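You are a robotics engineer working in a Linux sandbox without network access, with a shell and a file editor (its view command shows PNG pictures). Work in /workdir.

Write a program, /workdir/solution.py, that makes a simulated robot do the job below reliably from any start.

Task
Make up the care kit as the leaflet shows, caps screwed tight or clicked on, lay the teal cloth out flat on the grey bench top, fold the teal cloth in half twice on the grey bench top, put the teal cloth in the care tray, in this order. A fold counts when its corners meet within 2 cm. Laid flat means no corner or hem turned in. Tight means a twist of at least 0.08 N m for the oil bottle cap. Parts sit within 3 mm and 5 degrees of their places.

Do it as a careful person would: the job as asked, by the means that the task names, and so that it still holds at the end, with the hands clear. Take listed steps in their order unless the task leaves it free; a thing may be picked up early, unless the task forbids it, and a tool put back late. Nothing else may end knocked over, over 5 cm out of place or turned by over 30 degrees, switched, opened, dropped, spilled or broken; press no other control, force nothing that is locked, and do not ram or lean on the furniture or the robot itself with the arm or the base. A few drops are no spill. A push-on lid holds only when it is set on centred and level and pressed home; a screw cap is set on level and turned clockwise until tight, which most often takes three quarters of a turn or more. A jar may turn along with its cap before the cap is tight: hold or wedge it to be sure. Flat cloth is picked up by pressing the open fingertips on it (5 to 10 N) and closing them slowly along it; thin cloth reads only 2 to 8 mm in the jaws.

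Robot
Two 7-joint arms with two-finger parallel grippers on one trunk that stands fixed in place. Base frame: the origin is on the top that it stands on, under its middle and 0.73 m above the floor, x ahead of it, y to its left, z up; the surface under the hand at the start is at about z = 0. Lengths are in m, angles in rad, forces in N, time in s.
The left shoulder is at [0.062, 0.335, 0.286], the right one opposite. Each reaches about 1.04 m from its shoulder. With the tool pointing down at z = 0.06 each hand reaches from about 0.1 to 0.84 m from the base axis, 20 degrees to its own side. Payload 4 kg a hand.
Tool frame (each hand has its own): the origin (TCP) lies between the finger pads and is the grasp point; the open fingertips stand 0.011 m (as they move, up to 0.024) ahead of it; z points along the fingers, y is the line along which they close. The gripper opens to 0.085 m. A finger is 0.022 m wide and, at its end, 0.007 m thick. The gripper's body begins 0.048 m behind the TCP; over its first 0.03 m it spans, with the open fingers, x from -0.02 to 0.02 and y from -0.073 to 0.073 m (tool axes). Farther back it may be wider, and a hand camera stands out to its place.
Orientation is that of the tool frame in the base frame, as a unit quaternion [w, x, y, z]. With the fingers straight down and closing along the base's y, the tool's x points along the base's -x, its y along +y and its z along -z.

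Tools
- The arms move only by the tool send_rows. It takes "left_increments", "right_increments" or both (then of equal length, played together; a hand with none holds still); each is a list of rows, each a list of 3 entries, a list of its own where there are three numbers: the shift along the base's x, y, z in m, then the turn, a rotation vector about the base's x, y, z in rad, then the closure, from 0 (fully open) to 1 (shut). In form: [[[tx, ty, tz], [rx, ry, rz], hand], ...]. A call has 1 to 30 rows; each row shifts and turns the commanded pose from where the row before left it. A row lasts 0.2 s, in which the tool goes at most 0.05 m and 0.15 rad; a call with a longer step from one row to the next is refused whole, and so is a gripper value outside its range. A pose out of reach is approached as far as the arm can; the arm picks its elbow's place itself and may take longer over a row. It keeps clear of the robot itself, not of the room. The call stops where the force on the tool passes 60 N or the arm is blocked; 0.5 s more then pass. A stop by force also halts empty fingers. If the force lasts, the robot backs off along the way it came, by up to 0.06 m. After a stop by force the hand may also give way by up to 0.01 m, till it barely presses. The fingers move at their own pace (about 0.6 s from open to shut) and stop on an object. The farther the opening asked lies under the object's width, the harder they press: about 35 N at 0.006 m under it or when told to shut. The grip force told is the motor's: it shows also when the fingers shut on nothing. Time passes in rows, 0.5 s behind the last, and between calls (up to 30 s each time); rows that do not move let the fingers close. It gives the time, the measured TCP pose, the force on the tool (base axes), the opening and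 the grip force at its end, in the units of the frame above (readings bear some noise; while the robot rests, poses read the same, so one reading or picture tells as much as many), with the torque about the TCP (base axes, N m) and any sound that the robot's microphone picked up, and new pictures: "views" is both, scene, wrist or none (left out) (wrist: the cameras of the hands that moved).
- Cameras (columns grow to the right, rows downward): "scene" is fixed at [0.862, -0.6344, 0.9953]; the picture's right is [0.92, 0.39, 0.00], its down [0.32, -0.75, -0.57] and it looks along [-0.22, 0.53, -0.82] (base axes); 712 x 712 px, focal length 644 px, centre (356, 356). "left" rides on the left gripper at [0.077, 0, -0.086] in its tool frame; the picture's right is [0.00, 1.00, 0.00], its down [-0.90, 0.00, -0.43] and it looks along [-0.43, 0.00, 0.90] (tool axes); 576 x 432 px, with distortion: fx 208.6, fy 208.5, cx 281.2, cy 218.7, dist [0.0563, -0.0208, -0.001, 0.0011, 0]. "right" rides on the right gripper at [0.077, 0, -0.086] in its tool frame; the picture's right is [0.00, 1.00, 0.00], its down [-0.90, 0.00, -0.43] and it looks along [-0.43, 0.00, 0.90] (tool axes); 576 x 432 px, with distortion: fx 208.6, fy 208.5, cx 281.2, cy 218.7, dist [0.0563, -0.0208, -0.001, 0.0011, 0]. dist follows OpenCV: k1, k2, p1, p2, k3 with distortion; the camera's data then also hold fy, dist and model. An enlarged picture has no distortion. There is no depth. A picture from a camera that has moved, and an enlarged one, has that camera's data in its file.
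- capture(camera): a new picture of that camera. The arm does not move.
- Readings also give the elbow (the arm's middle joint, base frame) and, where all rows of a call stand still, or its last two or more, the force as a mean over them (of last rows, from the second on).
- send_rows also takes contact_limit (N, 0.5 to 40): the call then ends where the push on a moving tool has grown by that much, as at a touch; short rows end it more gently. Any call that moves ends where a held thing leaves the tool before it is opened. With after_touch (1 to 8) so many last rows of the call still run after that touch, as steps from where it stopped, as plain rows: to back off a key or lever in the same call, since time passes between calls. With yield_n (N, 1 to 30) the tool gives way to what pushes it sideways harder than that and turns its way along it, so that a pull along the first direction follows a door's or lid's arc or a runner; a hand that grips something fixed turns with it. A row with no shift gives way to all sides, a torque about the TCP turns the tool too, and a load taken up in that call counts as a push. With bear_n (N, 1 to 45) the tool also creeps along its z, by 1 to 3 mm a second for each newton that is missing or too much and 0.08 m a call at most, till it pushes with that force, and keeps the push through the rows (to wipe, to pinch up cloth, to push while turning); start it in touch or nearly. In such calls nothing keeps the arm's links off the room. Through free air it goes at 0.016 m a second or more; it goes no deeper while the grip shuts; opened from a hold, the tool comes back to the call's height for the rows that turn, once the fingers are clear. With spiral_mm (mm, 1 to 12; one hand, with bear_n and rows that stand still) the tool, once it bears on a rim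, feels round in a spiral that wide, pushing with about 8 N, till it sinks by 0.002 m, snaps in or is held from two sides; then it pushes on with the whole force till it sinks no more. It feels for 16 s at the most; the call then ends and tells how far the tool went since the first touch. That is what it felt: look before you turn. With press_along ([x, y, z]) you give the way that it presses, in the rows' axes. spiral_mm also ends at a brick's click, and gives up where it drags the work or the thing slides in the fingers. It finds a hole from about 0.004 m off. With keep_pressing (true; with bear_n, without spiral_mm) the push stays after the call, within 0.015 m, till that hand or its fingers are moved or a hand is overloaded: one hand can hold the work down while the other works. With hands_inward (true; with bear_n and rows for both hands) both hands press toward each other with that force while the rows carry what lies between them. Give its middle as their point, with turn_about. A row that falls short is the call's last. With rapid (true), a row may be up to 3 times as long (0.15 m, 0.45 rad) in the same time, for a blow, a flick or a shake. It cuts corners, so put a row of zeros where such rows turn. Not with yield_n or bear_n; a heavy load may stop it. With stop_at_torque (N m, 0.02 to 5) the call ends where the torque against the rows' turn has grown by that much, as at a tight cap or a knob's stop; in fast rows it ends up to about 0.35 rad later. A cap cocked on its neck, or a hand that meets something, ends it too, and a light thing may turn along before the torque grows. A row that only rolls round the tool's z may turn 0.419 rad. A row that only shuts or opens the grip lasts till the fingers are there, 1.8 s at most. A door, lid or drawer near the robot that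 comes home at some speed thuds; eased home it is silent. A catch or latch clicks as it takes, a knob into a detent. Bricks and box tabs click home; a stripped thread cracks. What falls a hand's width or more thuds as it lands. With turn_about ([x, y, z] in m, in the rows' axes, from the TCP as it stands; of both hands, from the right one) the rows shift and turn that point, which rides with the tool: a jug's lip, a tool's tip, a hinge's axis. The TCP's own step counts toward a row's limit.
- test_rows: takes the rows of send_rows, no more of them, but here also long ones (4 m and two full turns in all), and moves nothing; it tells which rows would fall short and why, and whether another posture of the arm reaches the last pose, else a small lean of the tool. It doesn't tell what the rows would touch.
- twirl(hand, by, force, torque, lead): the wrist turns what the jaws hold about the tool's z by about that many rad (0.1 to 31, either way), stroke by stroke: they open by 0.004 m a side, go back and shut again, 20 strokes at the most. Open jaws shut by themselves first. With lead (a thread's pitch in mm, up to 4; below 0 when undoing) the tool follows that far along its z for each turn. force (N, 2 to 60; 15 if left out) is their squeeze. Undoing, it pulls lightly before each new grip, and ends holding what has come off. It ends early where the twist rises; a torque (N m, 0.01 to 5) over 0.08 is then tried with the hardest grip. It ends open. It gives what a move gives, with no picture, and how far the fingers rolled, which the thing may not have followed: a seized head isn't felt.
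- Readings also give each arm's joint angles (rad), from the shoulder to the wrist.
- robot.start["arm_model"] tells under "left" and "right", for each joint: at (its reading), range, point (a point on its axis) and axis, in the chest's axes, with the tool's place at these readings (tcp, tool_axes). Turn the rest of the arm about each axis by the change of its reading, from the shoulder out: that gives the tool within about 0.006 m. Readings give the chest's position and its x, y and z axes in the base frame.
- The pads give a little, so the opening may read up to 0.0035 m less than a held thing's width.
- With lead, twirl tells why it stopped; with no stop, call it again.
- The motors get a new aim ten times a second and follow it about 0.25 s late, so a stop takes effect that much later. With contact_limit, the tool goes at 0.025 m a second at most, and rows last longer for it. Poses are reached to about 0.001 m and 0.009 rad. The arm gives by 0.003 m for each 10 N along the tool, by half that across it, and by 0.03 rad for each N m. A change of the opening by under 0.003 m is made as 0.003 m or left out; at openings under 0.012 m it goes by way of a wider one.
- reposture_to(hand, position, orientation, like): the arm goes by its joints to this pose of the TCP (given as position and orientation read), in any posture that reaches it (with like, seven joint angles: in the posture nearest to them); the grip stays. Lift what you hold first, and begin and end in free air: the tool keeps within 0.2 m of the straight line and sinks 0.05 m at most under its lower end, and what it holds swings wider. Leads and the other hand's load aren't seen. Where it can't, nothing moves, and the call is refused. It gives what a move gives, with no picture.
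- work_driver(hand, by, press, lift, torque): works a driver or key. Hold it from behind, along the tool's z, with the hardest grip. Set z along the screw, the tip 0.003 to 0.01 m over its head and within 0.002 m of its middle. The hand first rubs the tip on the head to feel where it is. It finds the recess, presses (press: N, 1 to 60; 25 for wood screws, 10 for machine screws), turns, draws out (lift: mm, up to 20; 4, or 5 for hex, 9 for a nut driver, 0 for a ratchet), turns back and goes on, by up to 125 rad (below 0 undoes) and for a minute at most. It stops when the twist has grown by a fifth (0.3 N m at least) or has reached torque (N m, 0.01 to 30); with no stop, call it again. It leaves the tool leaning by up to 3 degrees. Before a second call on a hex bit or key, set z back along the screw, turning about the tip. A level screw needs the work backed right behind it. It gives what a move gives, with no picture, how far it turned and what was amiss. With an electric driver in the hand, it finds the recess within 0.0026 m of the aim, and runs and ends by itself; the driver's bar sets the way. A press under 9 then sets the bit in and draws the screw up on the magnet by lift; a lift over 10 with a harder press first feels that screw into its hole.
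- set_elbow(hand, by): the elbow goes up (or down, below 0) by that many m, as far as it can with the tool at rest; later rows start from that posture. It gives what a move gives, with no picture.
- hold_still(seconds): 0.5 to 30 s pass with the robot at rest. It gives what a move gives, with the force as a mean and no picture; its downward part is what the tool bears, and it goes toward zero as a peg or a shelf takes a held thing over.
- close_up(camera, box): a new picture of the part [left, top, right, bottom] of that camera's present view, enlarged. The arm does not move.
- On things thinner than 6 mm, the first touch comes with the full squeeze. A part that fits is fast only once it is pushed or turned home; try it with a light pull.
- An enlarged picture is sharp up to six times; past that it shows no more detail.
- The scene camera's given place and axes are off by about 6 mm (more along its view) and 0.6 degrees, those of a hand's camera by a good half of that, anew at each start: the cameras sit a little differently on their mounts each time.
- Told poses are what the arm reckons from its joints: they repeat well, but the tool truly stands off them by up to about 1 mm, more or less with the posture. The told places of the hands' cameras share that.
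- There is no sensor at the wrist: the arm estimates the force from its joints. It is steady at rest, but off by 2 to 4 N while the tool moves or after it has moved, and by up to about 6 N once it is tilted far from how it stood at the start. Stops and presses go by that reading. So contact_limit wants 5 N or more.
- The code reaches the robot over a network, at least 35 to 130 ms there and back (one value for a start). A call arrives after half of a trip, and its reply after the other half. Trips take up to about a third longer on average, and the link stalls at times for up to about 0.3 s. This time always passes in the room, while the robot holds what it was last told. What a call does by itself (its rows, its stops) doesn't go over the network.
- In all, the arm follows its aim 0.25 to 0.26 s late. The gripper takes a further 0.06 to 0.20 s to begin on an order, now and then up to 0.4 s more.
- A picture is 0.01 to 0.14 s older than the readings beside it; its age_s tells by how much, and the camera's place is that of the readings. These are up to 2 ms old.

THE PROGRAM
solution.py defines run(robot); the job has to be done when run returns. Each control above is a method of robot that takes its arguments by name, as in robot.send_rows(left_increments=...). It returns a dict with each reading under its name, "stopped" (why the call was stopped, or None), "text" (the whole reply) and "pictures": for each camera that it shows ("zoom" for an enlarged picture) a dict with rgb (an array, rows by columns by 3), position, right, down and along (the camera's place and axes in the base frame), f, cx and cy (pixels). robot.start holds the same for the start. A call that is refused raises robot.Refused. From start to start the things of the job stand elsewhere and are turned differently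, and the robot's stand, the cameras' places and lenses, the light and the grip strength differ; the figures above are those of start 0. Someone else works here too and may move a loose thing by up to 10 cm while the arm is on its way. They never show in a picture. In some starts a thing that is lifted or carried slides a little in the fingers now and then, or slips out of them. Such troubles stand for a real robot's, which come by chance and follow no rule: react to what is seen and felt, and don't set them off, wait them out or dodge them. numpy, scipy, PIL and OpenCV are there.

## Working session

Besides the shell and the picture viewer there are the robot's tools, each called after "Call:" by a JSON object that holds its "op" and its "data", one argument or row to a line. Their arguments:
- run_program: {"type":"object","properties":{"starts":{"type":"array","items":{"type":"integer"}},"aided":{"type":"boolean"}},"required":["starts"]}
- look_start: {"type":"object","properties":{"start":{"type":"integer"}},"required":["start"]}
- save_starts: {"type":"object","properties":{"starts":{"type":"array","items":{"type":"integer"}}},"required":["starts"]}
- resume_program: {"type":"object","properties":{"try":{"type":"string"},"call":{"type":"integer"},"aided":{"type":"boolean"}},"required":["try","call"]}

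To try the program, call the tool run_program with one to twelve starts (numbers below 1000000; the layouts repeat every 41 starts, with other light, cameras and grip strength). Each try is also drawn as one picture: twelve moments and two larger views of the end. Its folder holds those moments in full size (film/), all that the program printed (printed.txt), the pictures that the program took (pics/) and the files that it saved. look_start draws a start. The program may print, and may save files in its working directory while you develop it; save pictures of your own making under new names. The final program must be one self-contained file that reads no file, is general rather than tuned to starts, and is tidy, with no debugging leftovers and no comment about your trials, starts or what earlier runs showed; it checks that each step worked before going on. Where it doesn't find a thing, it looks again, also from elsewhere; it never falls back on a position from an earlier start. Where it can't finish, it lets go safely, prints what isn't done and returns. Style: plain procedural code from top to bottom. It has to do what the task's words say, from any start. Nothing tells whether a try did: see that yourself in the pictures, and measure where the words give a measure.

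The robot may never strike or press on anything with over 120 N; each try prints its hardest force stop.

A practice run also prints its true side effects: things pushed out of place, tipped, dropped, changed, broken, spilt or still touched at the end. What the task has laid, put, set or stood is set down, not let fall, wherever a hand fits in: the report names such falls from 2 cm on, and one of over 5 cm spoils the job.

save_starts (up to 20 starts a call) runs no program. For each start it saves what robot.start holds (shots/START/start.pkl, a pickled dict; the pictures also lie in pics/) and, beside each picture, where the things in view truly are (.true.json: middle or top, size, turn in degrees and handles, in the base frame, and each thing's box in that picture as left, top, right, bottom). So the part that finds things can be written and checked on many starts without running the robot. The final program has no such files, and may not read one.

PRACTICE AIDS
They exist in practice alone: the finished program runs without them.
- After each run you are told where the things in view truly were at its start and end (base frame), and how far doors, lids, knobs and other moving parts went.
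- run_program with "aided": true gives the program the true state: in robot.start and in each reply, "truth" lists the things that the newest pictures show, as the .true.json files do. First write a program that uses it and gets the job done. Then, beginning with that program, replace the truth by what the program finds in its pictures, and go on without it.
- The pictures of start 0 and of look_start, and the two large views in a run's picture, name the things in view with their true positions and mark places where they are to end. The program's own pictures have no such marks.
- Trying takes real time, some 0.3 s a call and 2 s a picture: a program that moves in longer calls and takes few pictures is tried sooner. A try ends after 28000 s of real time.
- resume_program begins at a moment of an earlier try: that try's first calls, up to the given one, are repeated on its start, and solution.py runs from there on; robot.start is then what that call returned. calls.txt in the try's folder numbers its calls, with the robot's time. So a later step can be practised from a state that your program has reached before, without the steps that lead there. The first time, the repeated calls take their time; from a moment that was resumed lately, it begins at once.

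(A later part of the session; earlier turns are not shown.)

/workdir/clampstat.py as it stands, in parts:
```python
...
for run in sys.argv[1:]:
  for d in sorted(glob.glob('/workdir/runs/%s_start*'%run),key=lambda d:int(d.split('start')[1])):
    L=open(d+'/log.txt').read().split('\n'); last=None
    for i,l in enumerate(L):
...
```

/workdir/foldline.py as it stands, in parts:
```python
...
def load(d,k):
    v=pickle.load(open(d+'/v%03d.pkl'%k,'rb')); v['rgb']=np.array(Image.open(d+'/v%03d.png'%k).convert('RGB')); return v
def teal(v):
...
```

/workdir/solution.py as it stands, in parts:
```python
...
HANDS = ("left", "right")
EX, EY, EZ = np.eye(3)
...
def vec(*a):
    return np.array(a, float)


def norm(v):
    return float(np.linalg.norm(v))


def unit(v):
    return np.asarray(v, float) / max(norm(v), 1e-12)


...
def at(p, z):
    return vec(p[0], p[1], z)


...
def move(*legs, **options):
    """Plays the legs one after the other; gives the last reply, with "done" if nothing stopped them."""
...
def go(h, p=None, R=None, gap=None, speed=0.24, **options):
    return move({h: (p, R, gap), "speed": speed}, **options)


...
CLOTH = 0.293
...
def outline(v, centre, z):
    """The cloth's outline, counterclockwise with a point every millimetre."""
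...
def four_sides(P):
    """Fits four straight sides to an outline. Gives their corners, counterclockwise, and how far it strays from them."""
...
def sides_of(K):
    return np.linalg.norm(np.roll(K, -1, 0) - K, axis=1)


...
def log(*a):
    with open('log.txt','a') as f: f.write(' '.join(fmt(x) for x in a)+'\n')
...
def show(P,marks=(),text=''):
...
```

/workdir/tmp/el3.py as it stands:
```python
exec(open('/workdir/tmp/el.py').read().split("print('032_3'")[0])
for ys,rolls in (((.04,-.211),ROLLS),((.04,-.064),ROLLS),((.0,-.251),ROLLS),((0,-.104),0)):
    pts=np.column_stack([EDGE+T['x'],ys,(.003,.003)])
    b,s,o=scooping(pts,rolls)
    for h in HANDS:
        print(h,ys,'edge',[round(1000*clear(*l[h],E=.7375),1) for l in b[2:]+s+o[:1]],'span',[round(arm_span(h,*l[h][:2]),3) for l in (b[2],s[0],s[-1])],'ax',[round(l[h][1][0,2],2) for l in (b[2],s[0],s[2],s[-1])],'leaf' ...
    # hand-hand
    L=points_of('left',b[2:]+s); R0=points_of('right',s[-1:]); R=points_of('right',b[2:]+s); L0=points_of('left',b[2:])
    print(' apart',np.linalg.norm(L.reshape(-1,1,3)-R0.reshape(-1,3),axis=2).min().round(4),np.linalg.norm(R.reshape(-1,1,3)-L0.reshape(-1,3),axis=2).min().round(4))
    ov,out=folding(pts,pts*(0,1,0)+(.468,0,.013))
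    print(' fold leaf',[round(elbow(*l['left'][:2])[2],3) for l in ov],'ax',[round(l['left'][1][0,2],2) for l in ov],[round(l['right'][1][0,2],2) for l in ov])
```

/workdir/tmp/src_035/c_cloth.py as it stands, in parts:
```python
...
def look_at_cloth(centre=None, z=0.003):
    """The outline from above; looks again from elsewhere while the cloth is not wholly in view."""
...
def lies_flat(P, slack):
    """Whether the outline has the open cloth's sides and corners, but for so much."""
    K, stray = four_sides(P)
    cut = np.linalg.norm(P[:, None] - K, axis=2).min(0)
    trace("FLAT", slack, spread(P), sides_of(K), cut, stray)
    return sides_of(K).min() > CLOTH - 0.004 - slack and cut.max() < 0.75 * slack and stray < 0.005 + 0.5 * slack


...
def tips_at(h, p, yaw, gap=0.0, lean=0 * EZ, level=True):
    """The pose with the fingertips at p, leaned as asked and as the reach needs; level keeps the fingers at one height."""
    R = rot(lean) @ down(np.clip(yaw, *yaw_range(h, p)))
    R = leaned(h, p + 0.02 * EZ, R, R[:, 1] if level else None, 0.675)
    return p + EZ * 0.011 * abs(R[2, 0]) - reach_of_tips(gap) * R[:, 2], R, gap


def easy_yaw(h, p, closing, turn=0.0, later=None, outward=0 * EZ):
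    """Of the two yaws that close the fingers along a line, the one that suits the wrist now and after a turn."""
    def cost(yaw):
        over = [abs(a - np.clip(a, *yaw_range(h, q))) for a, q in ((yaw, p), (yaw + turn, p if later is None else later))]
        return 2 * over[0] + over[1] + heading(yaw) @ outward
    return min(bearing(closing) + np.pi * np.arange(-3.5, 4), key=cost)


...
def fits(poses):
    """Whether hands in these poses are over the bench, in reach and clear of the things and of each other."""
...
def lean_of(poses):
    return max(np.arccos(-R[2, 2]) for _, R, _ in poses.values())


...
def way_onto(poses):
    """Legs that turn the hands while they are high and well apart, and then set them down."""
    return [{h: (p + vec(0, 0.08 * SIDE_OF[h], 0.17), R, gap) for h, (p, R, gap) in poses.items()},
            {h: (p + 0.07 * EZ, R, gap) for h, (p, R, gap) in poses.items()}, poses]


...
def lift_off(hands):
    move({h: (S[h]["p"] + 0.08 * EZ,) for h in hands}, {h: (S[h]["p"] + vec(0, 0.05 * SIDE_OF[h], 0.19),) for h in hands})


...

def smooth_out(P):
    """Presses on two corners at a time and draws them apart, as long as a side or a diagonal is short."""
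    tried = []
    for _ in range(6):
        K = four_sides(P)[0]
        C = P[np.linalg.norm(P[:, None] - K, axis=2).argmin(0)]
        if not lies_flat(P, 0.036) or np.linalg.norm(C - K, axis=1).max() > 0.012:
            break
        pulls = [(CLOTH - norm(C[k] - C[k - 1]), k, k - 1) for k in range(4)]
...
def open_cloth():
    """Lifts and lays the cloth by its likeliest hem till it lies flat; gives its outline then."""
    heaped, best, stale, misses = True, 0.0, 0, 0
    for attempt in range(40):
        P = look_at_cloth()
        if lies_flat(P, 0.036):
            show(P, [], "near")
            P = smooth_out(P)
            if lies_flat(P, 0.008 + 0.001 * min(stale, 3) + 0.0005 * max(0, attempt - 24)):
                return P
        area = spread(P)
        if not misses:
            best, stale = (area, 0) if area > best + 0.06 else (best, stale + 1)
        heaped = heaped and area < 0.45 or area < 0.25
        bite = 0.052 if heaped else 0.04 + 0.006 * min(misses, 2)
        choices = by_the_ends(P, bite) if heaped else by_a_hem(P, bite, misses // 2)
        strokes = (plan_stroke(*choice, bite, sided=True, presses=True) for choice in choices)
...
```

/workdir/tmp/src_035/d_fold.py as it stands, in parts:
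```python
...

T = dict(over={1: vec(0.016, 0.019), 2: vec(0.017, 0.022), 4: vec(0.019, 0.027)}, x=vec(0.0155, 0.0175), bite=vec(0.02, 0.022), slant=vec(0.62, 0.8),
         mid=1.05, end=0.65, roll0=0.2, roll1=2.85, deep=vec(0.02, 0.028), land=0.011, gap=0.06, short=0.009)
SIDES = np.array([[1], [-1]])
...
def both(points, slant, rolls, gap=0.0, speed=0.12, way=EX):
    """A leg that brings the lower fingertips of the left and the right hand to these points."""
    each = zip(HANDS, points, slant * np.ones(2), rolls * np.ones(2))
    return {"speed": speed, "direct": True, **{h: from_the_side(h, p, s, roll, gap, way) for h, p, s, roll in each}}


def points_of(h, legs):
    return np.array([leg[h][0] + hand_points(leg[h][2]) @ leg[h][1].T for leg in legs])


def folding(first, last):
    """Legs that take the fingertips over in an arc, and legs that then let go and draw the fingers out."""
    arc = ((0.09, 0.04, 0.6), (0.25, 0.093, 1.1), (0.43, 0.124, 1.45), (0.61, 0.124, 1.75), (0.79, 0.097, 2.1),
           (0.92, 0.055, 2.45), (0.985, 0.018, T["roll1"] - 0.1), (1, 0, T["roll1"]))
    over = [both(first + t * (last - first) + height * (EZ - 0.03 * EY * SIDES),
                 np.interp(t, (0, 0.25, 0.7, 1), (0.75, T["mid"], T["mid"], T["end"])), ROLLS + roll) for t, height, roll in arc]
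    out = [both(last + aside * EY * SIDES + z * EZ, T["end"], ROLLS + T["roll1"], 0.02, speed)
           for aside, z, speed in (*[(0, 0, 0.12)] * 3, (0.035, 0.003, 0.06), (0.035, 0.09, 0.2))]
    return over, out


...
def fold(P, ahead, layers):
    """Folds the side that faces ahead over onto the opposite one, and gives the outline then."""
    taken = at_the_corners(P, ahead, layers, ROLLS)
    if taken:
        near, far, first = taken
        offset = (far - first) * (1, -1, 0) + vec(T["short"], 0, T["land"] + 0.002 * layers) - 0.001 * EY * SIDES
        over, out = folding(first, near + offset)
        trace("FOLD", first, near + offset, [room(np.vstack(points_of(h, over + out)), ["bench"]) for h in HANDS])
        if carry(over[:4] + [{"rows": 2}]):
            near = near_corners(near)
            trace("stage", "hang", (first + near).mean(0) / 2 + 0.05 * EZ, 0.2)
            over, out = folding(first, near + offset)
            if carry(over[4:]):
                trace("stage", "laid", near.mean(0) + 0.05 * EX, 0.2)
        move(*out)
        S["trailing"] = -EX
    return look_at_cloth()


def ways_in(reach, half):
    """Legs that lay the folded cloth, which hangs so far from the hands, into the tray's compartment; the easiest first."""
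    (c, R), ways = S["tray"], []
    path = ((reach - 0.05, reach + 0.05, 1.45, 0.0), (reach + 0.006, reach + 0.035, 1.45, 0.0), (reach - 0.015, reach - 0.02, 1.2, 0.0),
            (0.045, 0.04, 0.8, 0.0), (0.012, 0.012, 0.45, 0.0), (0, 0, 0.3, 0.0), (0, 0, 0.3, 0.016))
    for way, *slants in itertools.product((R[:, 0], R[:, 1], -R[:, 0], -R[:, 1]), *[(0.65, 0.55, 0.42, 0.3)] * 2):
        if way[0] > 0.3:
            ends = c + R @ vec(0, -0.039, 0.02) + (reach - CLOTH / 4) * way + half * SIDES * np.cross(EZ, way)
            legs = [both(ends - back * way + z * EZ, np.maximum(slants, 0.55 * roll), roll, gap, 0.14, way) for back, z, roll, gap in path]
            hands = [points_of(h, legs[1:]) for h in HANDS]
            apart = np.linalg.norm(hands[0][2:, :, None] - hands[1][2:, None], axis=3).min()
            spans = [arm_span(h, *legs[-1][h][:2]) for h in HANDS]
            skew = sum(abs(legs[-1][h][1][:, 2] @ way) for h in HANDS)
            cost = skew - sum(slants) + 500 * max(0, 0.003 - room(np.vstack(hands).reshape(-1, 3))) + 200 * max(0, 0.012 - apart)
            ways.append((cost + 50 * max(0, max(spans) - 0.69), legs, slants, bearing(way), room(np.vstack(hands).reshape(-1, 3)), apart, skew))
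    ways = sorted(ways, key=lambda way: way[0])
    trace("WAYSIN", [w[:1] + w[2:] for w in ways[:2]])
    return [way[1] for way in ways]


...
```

```bash
cd /workdir && sed -n 1,40p tmp/el.py | cut -c1-260; python3 tmp/el3.py
```

```text
import sys; sys.path.insert(0,'/workdir')
import numpy as np
exec(open('/workdir/solution.py').read())
def pose(h,p,slant,roll,gap,lean):
    out = SIDE_OF[h] * EY
    z, up = -out * np.sin(slant) - EZ * np.cos(slant), EZ * np.sin(slant) - out * np.cos(slant)
    x = EX * np.cos(roll) + up * np.sin(roll)
    R = rot(-lean*EY) @ np.column_stack([x, np.cross(z, x), z])
    return p + np.sign(R[2, 1]) * R[:, 1] * gap / 2 - reach_of_tips(gap) * R[:, 2], R, gap
def elbow(p,R):
    s=vec(.0622,.3349,.286); w=p-.3095*R[:,2]; d=norm(w-s); u=(w-s)/d
    a=(d*d+.4208**2-.3144**2)/2/d; hh=np.sqrt(max(0,.4208**2-a*a)); n=unit(EZ-u*u[2]); e=s+a*u+hh*n
    v=unit(e-s); q=vec(.164,0,.265); q[1]=s[1]+v[1]/v[0]*(.164-s[0])
    f=(w-e)@R
    return d,e,norm(np.cross(q-s,v)),np.arctan2(f[1],f[0])
def dense(gap):
    y=gap/2+.0255; a=np.arccos((y-.0132)/.0666); z=-.0775+.0666*np.sin(a); tip=z+.051
    pts=[]
    def bar(p,q,r,w):
        for t in np.linspace(0,1,25):
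            for b in np.arange(12)*np.pi/6:
                c=vec(*p)+t*(vec(*q)-vec(*p))+r*vec(np.cos(b),np.sin(b))
                for x in (-w,w):
                    for s in (-1,1): pts.append((x,s*c[0],c[1]))
    bar((.0132,-.0775),(y,z),.006,.0195)
    bar((gap/2+.0035,tip-.0035),(gap/2+.0035,tip-.037),.0035,.011)
    bar((gap/2+.007,tip-.02),(y,z),.005,.0135)
    return np.vstack([pts,hand_points(gap)[78:]])
def clear(p,R,g,E=.736): return off_box(p+dense(g)@R.T,0*EZ,np.eye(3),(0,-1,-.03),(E,1,0)).min()
print('032_3',clear(*pose('left',vec(.757,.037,-.034),.85,.05,OPEN,.175)),elbow(*pose('left',vec(.757,.037,-.034),.85,.05,OPEN,.175)[:2]))
print('031 .756 s1.0',clear(*pose('left',vec(.756,.037,-.038),1.0,.3,OPEN,.08)),'.763 .7',clear(*pose('left',vec(.763,.037,-.045),.7,.2,OPEN,.08)))
for x,slant,lean,roll,z in [(.7535,.65,.2,-.12,-.018),(.7535,.65,.2,0,-.018),(.7535,.65,.15,-.1,-.018),(.7535,.6,.15,-.1,-.02),(.7535,.7,.15,-.1,-.016),(.7535,.7,.15,-.25,-.016),(.7535,.7,.15,-.25,-.02),(.755,.7,.15,-.25,-.02),(.755,.65,.2,-.3,-.02),(.755,.65,
    o=[]
    for y in (.037,-.07):
        p,R,g=pose('left',vec(x,y,z),slant,roll,OPEN,lean); d,e,c,q=elbow(p,R); o.append('span %.3f clear %.4f q7 %.2f'%(d,c,q))
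    print(x,slant,lean,roll,z,o,'edge L %.4f R %.4f shut %.4f'%(clear(p,R,g),clear(*pose('right',vec(x,-.2,z),slant,roll+np.pi,OPEN,lean)),clear(*pose('right',vec(x,-.2,.003),slant,roll+np.pi,0,lean))))
left (0.04, -0.211) edge [np.float64(-0.6), np.float64(-0.9), np.float64(-0.0), np.float64(6.3), np.float64(5.7), np.float64(5.2), np.float64(5.0), np.float64(4.7), np.float64(3.4), np.float64(4.4), np.float64(4.5)] span [0.673, 0.676, 0.681] ax [np.float64(0.06), np.float64(0.07), np.float64(0.04), np.float64(0.06)] leaf 0.0517
right (0.04, -0.211) edge [np.float64(-0.3), np.float64(0.8), np.float64(3.1), np.float64(7.4), np.float64(7.2), np.float64(6.9), np.float64(6.6), np.float64(5.7), np.float64(5.3), np.float64(4.5), np.float64(3.9)] span [0.696, 0.695, 0.696] ax [np.float64(0.04), np.float64(0.02), np.float64(0.01), np.float64(0.04)] leaf 
 apart 0.193 0.201
 fold leaf [0.053, 0.063, 0.074, 0.08, 0.086, 0.089, 0.088, 0.087] ax [np.float64(0.0), np.float64(0.0), np.float64(0.0), np.float64(0.0), np.float64(0.0), np.float64(0.0), np.float64(0.0), np.float64(0.0)] [np.float64(0.0), np.float64(0.0), np.float64(0.0), np.float64(0.0), np.float64(0.0), np.float64(0.0), np.float64(0.0), np.float64(0.0)]
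left (0.04, -0.064) edge [np.float64(-0.6), np.float64(-0.9), np.float64(-0.0), np.float64(6.3), np.float64(5.7), np.float64(5.2), np.float64(5.0), np.float64(4.7), np.float64(3.4), np.float64(4.4), np.float64(4.5)] span [0.673, 0.676, 0.681] ax [np.float64(0.06), np.float64(0.07), np.float64(0.04), np.float64(0.06)] leaf 0.0517
right (0.04, -0.064) edge [np.float64(1.9), np.float64(1.9), np.float64(3.6), np.float64(7.5), np.float64(7.3), np.float64(7.1), np.float64(6.8), np.float64(6.7), np.float64(5.9), np.float64(5.5), np.float64(5.7)] span [0.693, 0.695, 0.695] ax [np.float64(0.0), np.float64(0.0), np.float64(0.0), np.float64(0.01)] leaf 
 apart 0.0536 0.0577
 fold leaf [0.053, 0.063, 0.074, 0.08, 0.086, 0.089, 0.088, 0.087] ax [np.float64(0.0), np.float64(0.0), np.float64(0.0), np.float64(0.0), np.float64(0.0), np.float64(0.0), np.float64(0.0), np.float64(0.0)] [np.float64(0.0), np.float64(0.0), np.float64(0.0), np.float64(0.0), np.float64(0.0), np.float64(0.0), np.float64(0.0), np.float64(0.0)]
left (0.0, -0.251) edge [np.float64(-0.9), np.float64(-1.5), np.float64(-0.5), np.float64(6.0), np.float64(5.5), np.float64(5.0), np.float64(4.9), np.float64(4.6), np.float64(3.7), np.float64(4.3), np.float64(4.4)] span [0.676, 0.674, 0.682] ax [np.float64(0.07), np.float64(0.1), np.float64(0.06), np.float64(0.08)] leaf 0.052
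right (0.0, -0.251) edge [np.float64(-1.5), np.float64(-0.3), np.float64(1.8), np.float64(7.2), np.float64(7.0), np.float64(6.7), np.float64(5.6), np.float64(5.1), np.float64(4.3), np.float64(3.6), np.float64(2.8)] span [0.696, 0.695, 0.694] ax [np.float64(0.07), np.float64(0.04), np.float64(0.03), np.float64(0.07)] leaf 
 apart 0.1931 0.201
 fold leaf [0.052, 0.063, 0.074, 0.08, 0.086, 0.09, 0.089, 0.088] ax [np.float64(0.0), np.float64(0.0), np.float64(0.0), np.float64(0.0), np.float64(0.0), np.float64(0.0), np.float64(0.0), np.float64(0.0)] [np.float64(0.0), np.float64(0.0), np.float64(0.0), np.float64(0.0), np.float64(0.0), np.float64(0.0), np.float64(0.0), np.float64(0.0)]
left (0, -0.104) edge [np.float64(-0.9), np.float64(-1.5), np.float64(-0.5), np.float64(6.0), np.float64(5.5), np.float64(5.0), np.float64(4.9), np.float64(4.6), np.float64(3.7), np.float64(4.3), np.float64(4.4)] span [0.676, 0.674, 0.682] ax [np.float64(0.07), np.float64(0.1), np.float64(0.06), np.float64(0.08)] leaf 0.052
right (0, -0.104) edge [np.float64(1.9), np.float64(1.9), np.float64(3.6), np.float64(7.5), np.float64(7.3), np.float64(7.1), np.float64(6.8), np.float64(6.7), np.float64(6.3), np.float64(5.5), np.float64(5.7)] span [0.695, 0.694, 0.695] ax [np.float64(0.0), np.float64(0.0), np.float64(0.0), np.float64(0.01)] leaf 
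 apart 0.0535 0.0577
 fold leaf [0.052, 0.063, 0.074, 0.08, 0.086, 0.09, 0.089, 0.088] ax [np.float64(0.0), np.float64(0.0), np.float64(0.0), np.float64(0.0), np.float64(0.0), np.float64(0.0), np.float64(0.0), np.float64(0.0)] [np.float64(0.0), np.float64(0.0), np.float64(0.0), np.float64(0.0), np.float64(0.0), np.float64(0.0), np.float64(0.0), np.float64(0.0)]
```

```bash
cd /workdir && cat > flapstat.py <<'EOF'
import sys,re,pickle,glob,numpy as np,cv2
from PIL import Image
exec(open('/workdir/solution.py').read())
def trace(*a): pass
def load(d,k):
    v=pickle.load(open(d+'/v%03d.pkl'%k,'rb')); v['rgb']=np.array(Image.open(d+'/v%03d.png'%k).convert('RGB')); return v
def tup(s): return np.array(eval(s[s.index('(('):s.index('))')+2].replace(') (','),(').replace(' ',',')))
tot=[]
for run in sys.argv[1:]:
  for d in sorted(glob.glob('/workdir/runs/%s_start*'%run),key=lambda d:int(d.split('start')[1])):
    L=open(d+'/log.txt').read().split('\n'); k=0; ev=[]
    for l in L:
        if l.startswith('  snap') and 'left' in l: k=int(l.split()[1])
        if l.startswith('TRUTH') and l.split()[2] in ('scr','hem','one','flat') and float(l.split()[3][1:])>.86: ev.append((k,l))
    for k,l in ev:
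        v=load(d,k); im=v['rgb'].astype(np.float32)+1; m=((im[...,1]/im[...,0]>1.4)&(im[...,2]/im[...,0]>1.25)).astype(np.float32)
        tinted=lambda v,n:m
        C=tup(l); P=outline(v,at(C.mean(0),0),.003); K,stray=four_sides(P)
        # best rigid square through the true corners
        c=C[:,:2].mean(0); z=(C[:,0]-c[0])+1j*(C[:,1]-c[1]); sg=np.sign(np.imag(z[1]/z[0])); 
        out=[]
        for i in range(4):
            j=np.argmin(np.linalg.norm(K-at(C[i],0),axis=1)); cut=np.linalg.norm(P-K[j],axis=1).min()
            short=min(CLOTH-norm(C[i]-C[i-1]),CLOTH-norm(C[i]-C[i-3]))
            inside=cv2.pointPolygonTest((P[:,:2]*1000).astype(np.float32),tuple(1000*C[i,:2]),True)
            off=norm(K[j]-at(C[i],0))
            if off>.008 or C[i,2]>.012: out.append('%s%s cut%d off%d z%d'%('F' if C[i,0]>c[0] else 'N','L' if C[i,1]>c[1] else 'R',1000*cut,1000*off,1000*C[i,2]))
        print(run,d.split('start')[1],k,l.split()[2],l.split()[3],'min side %d stray %d'%(1000*sides_of(K).min(),1000*stray),' | '.join(out))
EOF
python3 flapstat.py 033 034 035 2>&1 | cut -c1-170
```

```text
033 0 14 scr A0.88 min side 245 stray 13 FL cut2 off19 z1 | NL cut9 off12 z7
033 0 21 flat A0.98 min side 282 stray 4 
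033 0 33 scr A0.92 min side 262 stray 14 FL cut3 off16 z-4
033 0 40 flat A0.98 min side 286 stray 5 
033 0 50 scr A0.95 min side 273 stray 7 FL cut5 off12 z-1 | FR cut5 off10 z-3
033 0 57 flat A0.99 min side 288 stray 4 
033 1 19 scr A0.97 min side 280 stray 8 FL cut0 off9 z1
033 1 25 flat A0.97 min side 283 stray 5 
033 1 36 scr A0.95 min side 269 stray 9 FR cut1 off11 z-18
033 1 42 flat A1.00 min side 287 stray 3 
033 1 54 scr A0.96 min side 268 stray 10 FR cut0 off12 z-20
033 2 27 flat A0.99 min side 285 stray 5 
033 3 23 scr A0.95 min side 275 stray 4 FR cut1 off9 z1
033 3 31 scr A0.94 min side 268 stray 4 NR cut1 off9 z1
033 3 38 scr A0.96 min side 269 stray 5 
033 3 44 flat A0.99 min side 285 stray 4 
033 3 54 scr A0.98 min side 281 stray 10 FL cut12 off10 z-6
033 7 17 scr A0.90 min side 257 stray 13 FR cut11 off10 z1 | NR cut11 off35 z1 | NL cut17 off19 z3
033 8 30 flat A0.97 min side 284 stray 4 
033 8 39 scr A0.95 min side 273 stray 10 FR cut1 off9 z-2 | FL cut3 off9 z10
033 8 42 scr A0.90 min side 247 stray 8 NR cut0 off10 z1
033 9 18 scr A0.91 min side 242 stray 19 FL cut17 off18 z12 | NL cut23 off75 z1
033 9 21 scr A0.92 min side 259 stray 10 FR cut12 off12 z13
033 9 28 flat A0.99 min side 288 stray 4 
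033 9 38 scr A0.96 min side 264 stray 6 FL cut7 off11 z1
033 9 44 flat A0.99 min side 288 stray 3 
033 9 56 flat A0.99 min side 283 stray 4 
033 9 66 scr A0.97 min side 275 stray 9 FL cut5 off9 z1
033 11 23 scr A0.91 min side 265 stray 24 NL cut0 off4 z17 | NR cut1 off3 z16 | FR cut33 off60 z2
033 11 26 scr A0.91 min side 252 stray 12 NL cut0 off10 z7 | NR cut4 off18 z1 | FR cut11 off11 z10
033 11 32 scr A0.97 min side 282 stray 7 
033 11 37 scr A0.97 min side 283 stray 8 
033 11 41 scr A0.95 min side 278 stray 13 NL cut12 off18 z3
033 13 28 flat A0.99 min side 286 stray 3 
033 13 33 scr A0.94 min side 268 stray 8 FR cut1 off16 z-16
033 13 39 flat A0.99 min side 286 stray 6 NL cut4 off8 z1
033 13 47 scr A0.92 min side 256 stray 16 NL cut4 off8 z1 | FL cut12 off17 z3
033 15 24 scr A0.91 min side 265 stray 21 NR cut2 off11 z1 | FR cut26 off45 z1 | NL cut31 off51 z2
033 15 27 scr A0.90 min side 261 stray 13 NR cut18 off38 z1
033 15 34 flat A0.99 min side 288 stray 3 
033 15 46 scr A0.94 min side 262 stray 7 FL cut9 off13 z-3
033 19 26 hem A0.93 min side 261 stray 9 NL cut7 off10 z1
033 19 32 scr A0.99 min side 286 stray 5 NL cut8 off9 z1
033 19 38 flat A0.98 min side 282 stray 5 
033 19 48 scr A0.96 min side 282 stray 6 
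033 25 24 scr A0.91 min side 258 stray 16 FR cut9 off14 z12 | FL cut17 off18 z17 | NL cut4 off9 z1
033 25 31 flat A0.99 min side 287 stray 3 
033 25 41 scr A0.92 min side 243 stray 8 FR cut11 off15 z12 | FL cut9 off15 z1
033 25 44 scr A0.87 min side 226 stray 14 FR cut8 off9 z9 | FL cut14 off15 z9 | NR cut13 off15 z2
034 0 20 scr A0.96 min side 273 stray 7 NR cut5 off13 z4
034 0 29 scr A0.94 min side 270 stray 6 FR cut3 off10 z5 | FL cut1 off11 z1
034 0 35 flat A0.99 min side 285 stray 3 
034 0 51 scr A0.93 min side 266 stray 10 FR cut2 off10 z-17 | FL cut0 off13 z-4
034 1 21 scr A0.88 min side 253 stray 29 FL cut8 off39 z1 | NL cut1 off19 z2
034 1 28 flat A0.97 min side 284 stray 4 
034 2 17 scr A0.94 min side 269 stray 16 NL cut22 off50 z2
034 2 20 scr A0.92 min side 255 stray 19 FL cut23 off71 z1 | NR cut9 off14 z1
034 2 23 scr A0.96 min side 284 stray 9 NL cut13 off19 z1
034 2 28 flat A0.99 min side 287 stray 4 
034 7 17 flat A0.99 min side 285 stray 4 
034 8 19 flat A0.97 min side 283 stray 4 
034 9 17 hem A0.89 min side 251 stray 12 NR cut0 off25 z1 | NL cut18 off26 z1
034 9 20 scr A0.93 min side 265 stray 15 NR cut5 off31 z1 | NL cut21 off28 z1
034 9 27 scr A0.93 min side 257 stray 6 NL cut0 off23 z1
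034 9 30 scr A0.94 min side 265 stray 14 NR cut0 off10 z2 | NL cut13 off15 z1
034 11 17 scr A0.88 min side 259 stray 15 FL cut9 off13 z1 | FR cut12 off11 z1
034 11 24 flat A0.98 min side 286 stray 2 
034 13 20 flat A0.98 min side 286 stray 4 
034 19 28 flat A0.98 min side 286 stray 4 
034 25 18 scr A0.94 min side 277 stray 17 FL cut23 off37 z20 | NR cut12 off21 z4
034 25 21 hem A0.95 min side 278 stray 24 FR cut21 off34 z22 | NL cut32 off41 z1
034 25 25 scr A0.94 min side 271 stray 13 FR cut6 off15 z23 | NL cut12 off12 z10
034 25 28 scr A0.96 min side 282 stray 15 FR cut20 off28 z23
034 25 31 scr A0.95 min side 277 stray 12 FL cut16 off26 z22 | NR cut15 off23 z9
034 25 34 scr A0.95 min side 264 stray 14 FR cut20 off30 z22
034 25 37 scr A0.93 min side 268 stray 18 FL cut18 off29 z22 | NR cut4 off22 z9
035 0 25 flat A0.98 min side 285 stray 5 
035 1 21 flat A0.97 min side 282 stray 9 NL cut5 off8 z10
035 2 25 flat A0.98 min side 284 stray 4 
035 3 18 flat A0.98 min side 285 stray 3 
035 7 17 scr A0.88 min side 248 stray 17 NL cut9 off39 z1 | FL cut10 off8 z2
035 7 20 scr A0.95 min side 271 stray 19 FR cut12 off10 z1 | NR cut16 off38 z1
035 7 26 flat A0.98 min side 284 stray 3 
035 8 23 flat A0.99 min side 288 stray 3 
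035 9 21 scr A0.89 min side 233 stray 29 NL cut0 off36 z3 | FL cut15 off11 z3
035 9 29 flat A1.00 min side 287 stray 3 
035 11 21 flat A0.98 min side 285 stray 2 
035 13 18 hem A0.93 min side 276 stray 21 NL cut26 off37 z1 | NR cut26 off37 z1
035 13 21 scr A0.96 min side 279 stray 12 NL cut16 off24 z1 | NR cut11 off9 z1
035 13 24 scr A0.92 min side 265 stray 20 FL cut27 off45 z6 | NR cut20 off21 z2
035 13 27 scr A0.92 min side 259 stray 20 FR cut13 off11 z1 | FL cut9 off10 z1 | NL cut15 off8 z1
035 13 30 scr A0.94 min side 278 stray 9 NL cut3 off9 z5 | NR cut13 off18 z1
035 13 37 scr A0.92 min side 254 stray 10 NR cut2 off17 z1
035 13 40 one A0.91 min side 240 stray 13 FR cut11 off10 z5 | NL cut3 off18 z1 | NR cut3 off25 z1
035 15 29 scr A0.99 min side 286 stray 7 FL cut10 off17 z13
035 15 37 flat A0.99 min side 285 stray 3 FR cut4 off10 z17
035 19 28 scr A0.94 min side 258 stray 7 FR cut9 off10 z18 | NL cut0 off22 z1
035 19 31 scr A0.92 min side 265 stray 19 FL cut11 off13 z18 | NL cut7 off8 z1 | NR cut23 off59 z1
035 19 39 scr A0.90 min side 251 stray 7 NL cut1 off6 z13 | FR cut2 off17 z1
035 25 23 scr A0.89 min side 217 stray 16 FR cut18 off27 z14 | FL cut25 off23 z1 | NL cut1 off51 z8
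035 25 26 scr A0.97 min side 284 stray 12 NR cut13 off21 z14 | FL cut8 off9 z1
035 25 29 scr A0.94 min side 274 stray 10 FR cut14 off19 z14 | FL cut12 off9 z1
035 25 32 scr A0.91 min side 257 stray 15 FL cut19 off30 z16 | NL cut4 off14 z1 | NR cut13 off14 z1
035 25 35 scr A0.97 min side 278 stray 12 FR cut15 off24 z15 | NL cut3 off9 z1
035 25 38 scr A0.94 min side 271 stray 13 FL cut17 off31 z16 | NR cut8 off9 z1
```

```bash
cd /workdir && python3 - <<'EOF'
import re
s=open('src/d_fold.py').read()
old=s[s.index("    arc = ((0.09"):s.index("    over = [both(first + t")]
new='''    arc = ((0.09, 0.03, 0.6), (0.25, 0.064, 1.1), (0.41, 0.101, 1.4), (0.52, 0.11, 1.6), (0.63, 0.09, 1.8), (0.79, 0.05, 2.15),
           (0.92, 0.018, 2.55), (1, 0, T["roll1"]))
'''
s=s.replace(old,new)
s=s.replace('bite=vec(0.02, 0.022)','bite=vec(0.018, 0.022)').replace('short=0.009','short=0.008')
s=s.replace('vec(T["short"], 0, T["land"] + 0.002 * layers)','vec(T["short"], 0.004, T["land"] + 0.002 * layers)')
s=s.replace('vec(0, -0.039, 0.02)','vec(0, -0.036, 0.02)').replace('(reach - CLOTH / 4) * way','(reach - CLOTH / 4 - 0.004) * way')
open('src/d_fold.py','w').write(s)
s=open('src/c_cloth.py').read()
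s=s.replace('''def smooth_out(P):''','''def brush_out(P):
    """Brushes each corner that is turned in outward, with shut fingers just above the cloth; gives the outline then."""
    K = four_sides(P)[0]
    cuts = np.linalg.norm(P[:, None] - K, axis=2).min(0)
    for corner, cut in zip(K[cuts > 0.0065], cuts[cuts > 0.0065]):
        out = unit(corner - K.mean(0))
        for h in HANDS:
            yaw = easy_yaw(h, corner, out)
            first, last = ({h: tips_at(h, corner + way * out + 0.0035 * EZ, yaw)} for way in (-2 * cut - 0.022, 0.004))
            if all(fits(poses) and lean_of(poses) < 0.3 for poses in (first, last)):
                trace("BRUSH", h, corner, cut)
                go(*(("left", vec(0.45, 0.4, 0.33)) if h == "right" else ("right", vec(0.42, -0.45, 0.28))))
                move(*way_onto(first), {**last, "speed": 0.05})
                lift_off([h])
                break
    if cuts.max() > 0.0065:
        P = look_at_cloth()
        show(P, [], "brushed")
    return P


def smooth_out(P):''')
s=s.replace("P = smooth_out(P)\n","P = smooth_out(brush_out(P))\n")
s=s.replace("lies_flat(P, 0.008 + 0.001 * min(stale, 3) + 0.0005 * max(0, attempt - 24))","lies_flat(P, 0.009 + 0.0005 * max(0, attempt - 20))")
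open('src/c_cloth.py','w').write(s)
EOF
cat seq.py; ./build.sh exp/f4.py exp/f5.py && python3 mockf.py 1.57 .55 .29 && python3 tmp/vis.py >/dev/null && python3 - <<'EOF'
exec(open('/workdir/solution.py').read())
first=np.array([[.7545,.04,.003],[.7565,-.21,.003]])
over,out=folding(first,first-vec(.282,0,-.01))
for h in HANDS: print(h,[round(p[:,2].min(),3) for p in points_of(h,over)])
EOF
```

```text
import sys,glob,re
for d in sorted(glob.glob('/workdir/runs/%s_*'%sys.argv[1]),key=lambda d:int(d.split('start')[-1])):
    out=[]
    for l in open(d+'/log.txt'):
        if l.startswith('TRUTH'):
            w=l.split(); k=w[2]; A=re.search(r' A([\d.]+)',l).group(1)[1:] if re.search(r' A0',l) else '1.0'
            p=[int(float(x)) for x in re.search(r'pairs \[([^\]]*)\]',l).group(1).split(',')]
            if k in('fold','bad1') and float(A)<0.7: out.append('%s%s[%d,%d]'%(k,A,p[0],p[1]))
            elif k in('stow','bad2','end'): out.append('%s%s[%d]'%(k.upper(),A,p[-1]))
            else: out.append({'smoothed':'s','near':'N'}.get(k,k)+A)
        elif l.startswith('PUTDOWN'): out.append('LOST')
        elif l.startswith('GAPS') and re.search(r'GAPS \(([^)]*)\)',l) and min(map(float,re.search(r'GAPS \(([^)]*)\)',l).group(1).split()))<0.0006: out.append('miss')
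        elif l.startswith('FAILED'): out.append(l.strip())
    print(d.split('start')[-1]+':',' '.join(out))
2067 solution.py
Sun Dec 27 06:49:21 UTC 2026
SLIDE -2.2838 [0.6308, -0.0252, 0.0] [0.6915, -0.0879, 0.0] ((True 0.244 0.0) (True 0.244 0.0) (True 0.2465 0.1047)) [-177.7162, 182.2838]
CLAMP [[0.7545, 0.0428, 0.003], [0.7565, -0.2104, 0.003]] (0.6729 0.6958)
FOLD [[0.7545, 0.0428, 0.003], [0.7565, -0.2104, 0.003]] [[0.4705, 0.0444, 0.013], [0.4745, -0.2094, 0.013]] (0.0064 0.011)
SLIDE 90.7528 [0.5449, -0.0884, 0.0] [0.548, -0.0154, 0.0] ((True 0.183 0.0) (True 0.1815 0.104) (True 0.1727 0.3)) [179.2472, -180.7528]
SLIDE 0.7528 [0.6289, -0.0102, 0.0] [0.6935, -0.011, 0.0] ((True False 0.0) (True False 0.0349) (True False 0.1396)) [179.2472]
CLAMP [[0.7545, 0.0447, 0.003], [0.7565, -0.0637, 0.003]] (0.676 0.6935)
FOLD [[0.7545, 0.0447, 0.003], [0.7565, -0.0637, 0.003]] [[0.4725, 0.0434, 0.015], [0.4765, -0.0654, 0.015]] (0.0086 0.013)
SLIDE 91.8902 [0.5437, -0.0244, 0.0] [0.697, -0.0154, 0.0] ((True False 0.0) (True False 0.0) (True False 0.1396)) [268.1098]
CLAMP [[0.7545, 0.0432, 0.003], [0.7565, -0.0653, 0.003]] (0.6761 0.6935)
WAYSIN ((-0.7798 (0.55 0.55) -0.0008 0.0061 0.0376 0.0699) (-0.6498 (0.42 0.55) -0.0008 0.0061 0.0249 0.0699))
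left limit 0.06 middle [ 0.548 -0.03   0.   ] 0.05993056297302246
2.2501978874206543
left [np.float64(0.025), np.float64(0.058), np.float64(0.098), np.float64(0.108), np.float64(0.089), np.float64(0.05), np.float64(0.022), np.float64(0.007)]
right [np.float64(0.025), np.float64(0.032), np.float64(0.067), np.float64(0.078), np.float64(0.058), np.float64(0.043), np.float64(0.022), np.float64(0.007)]
```

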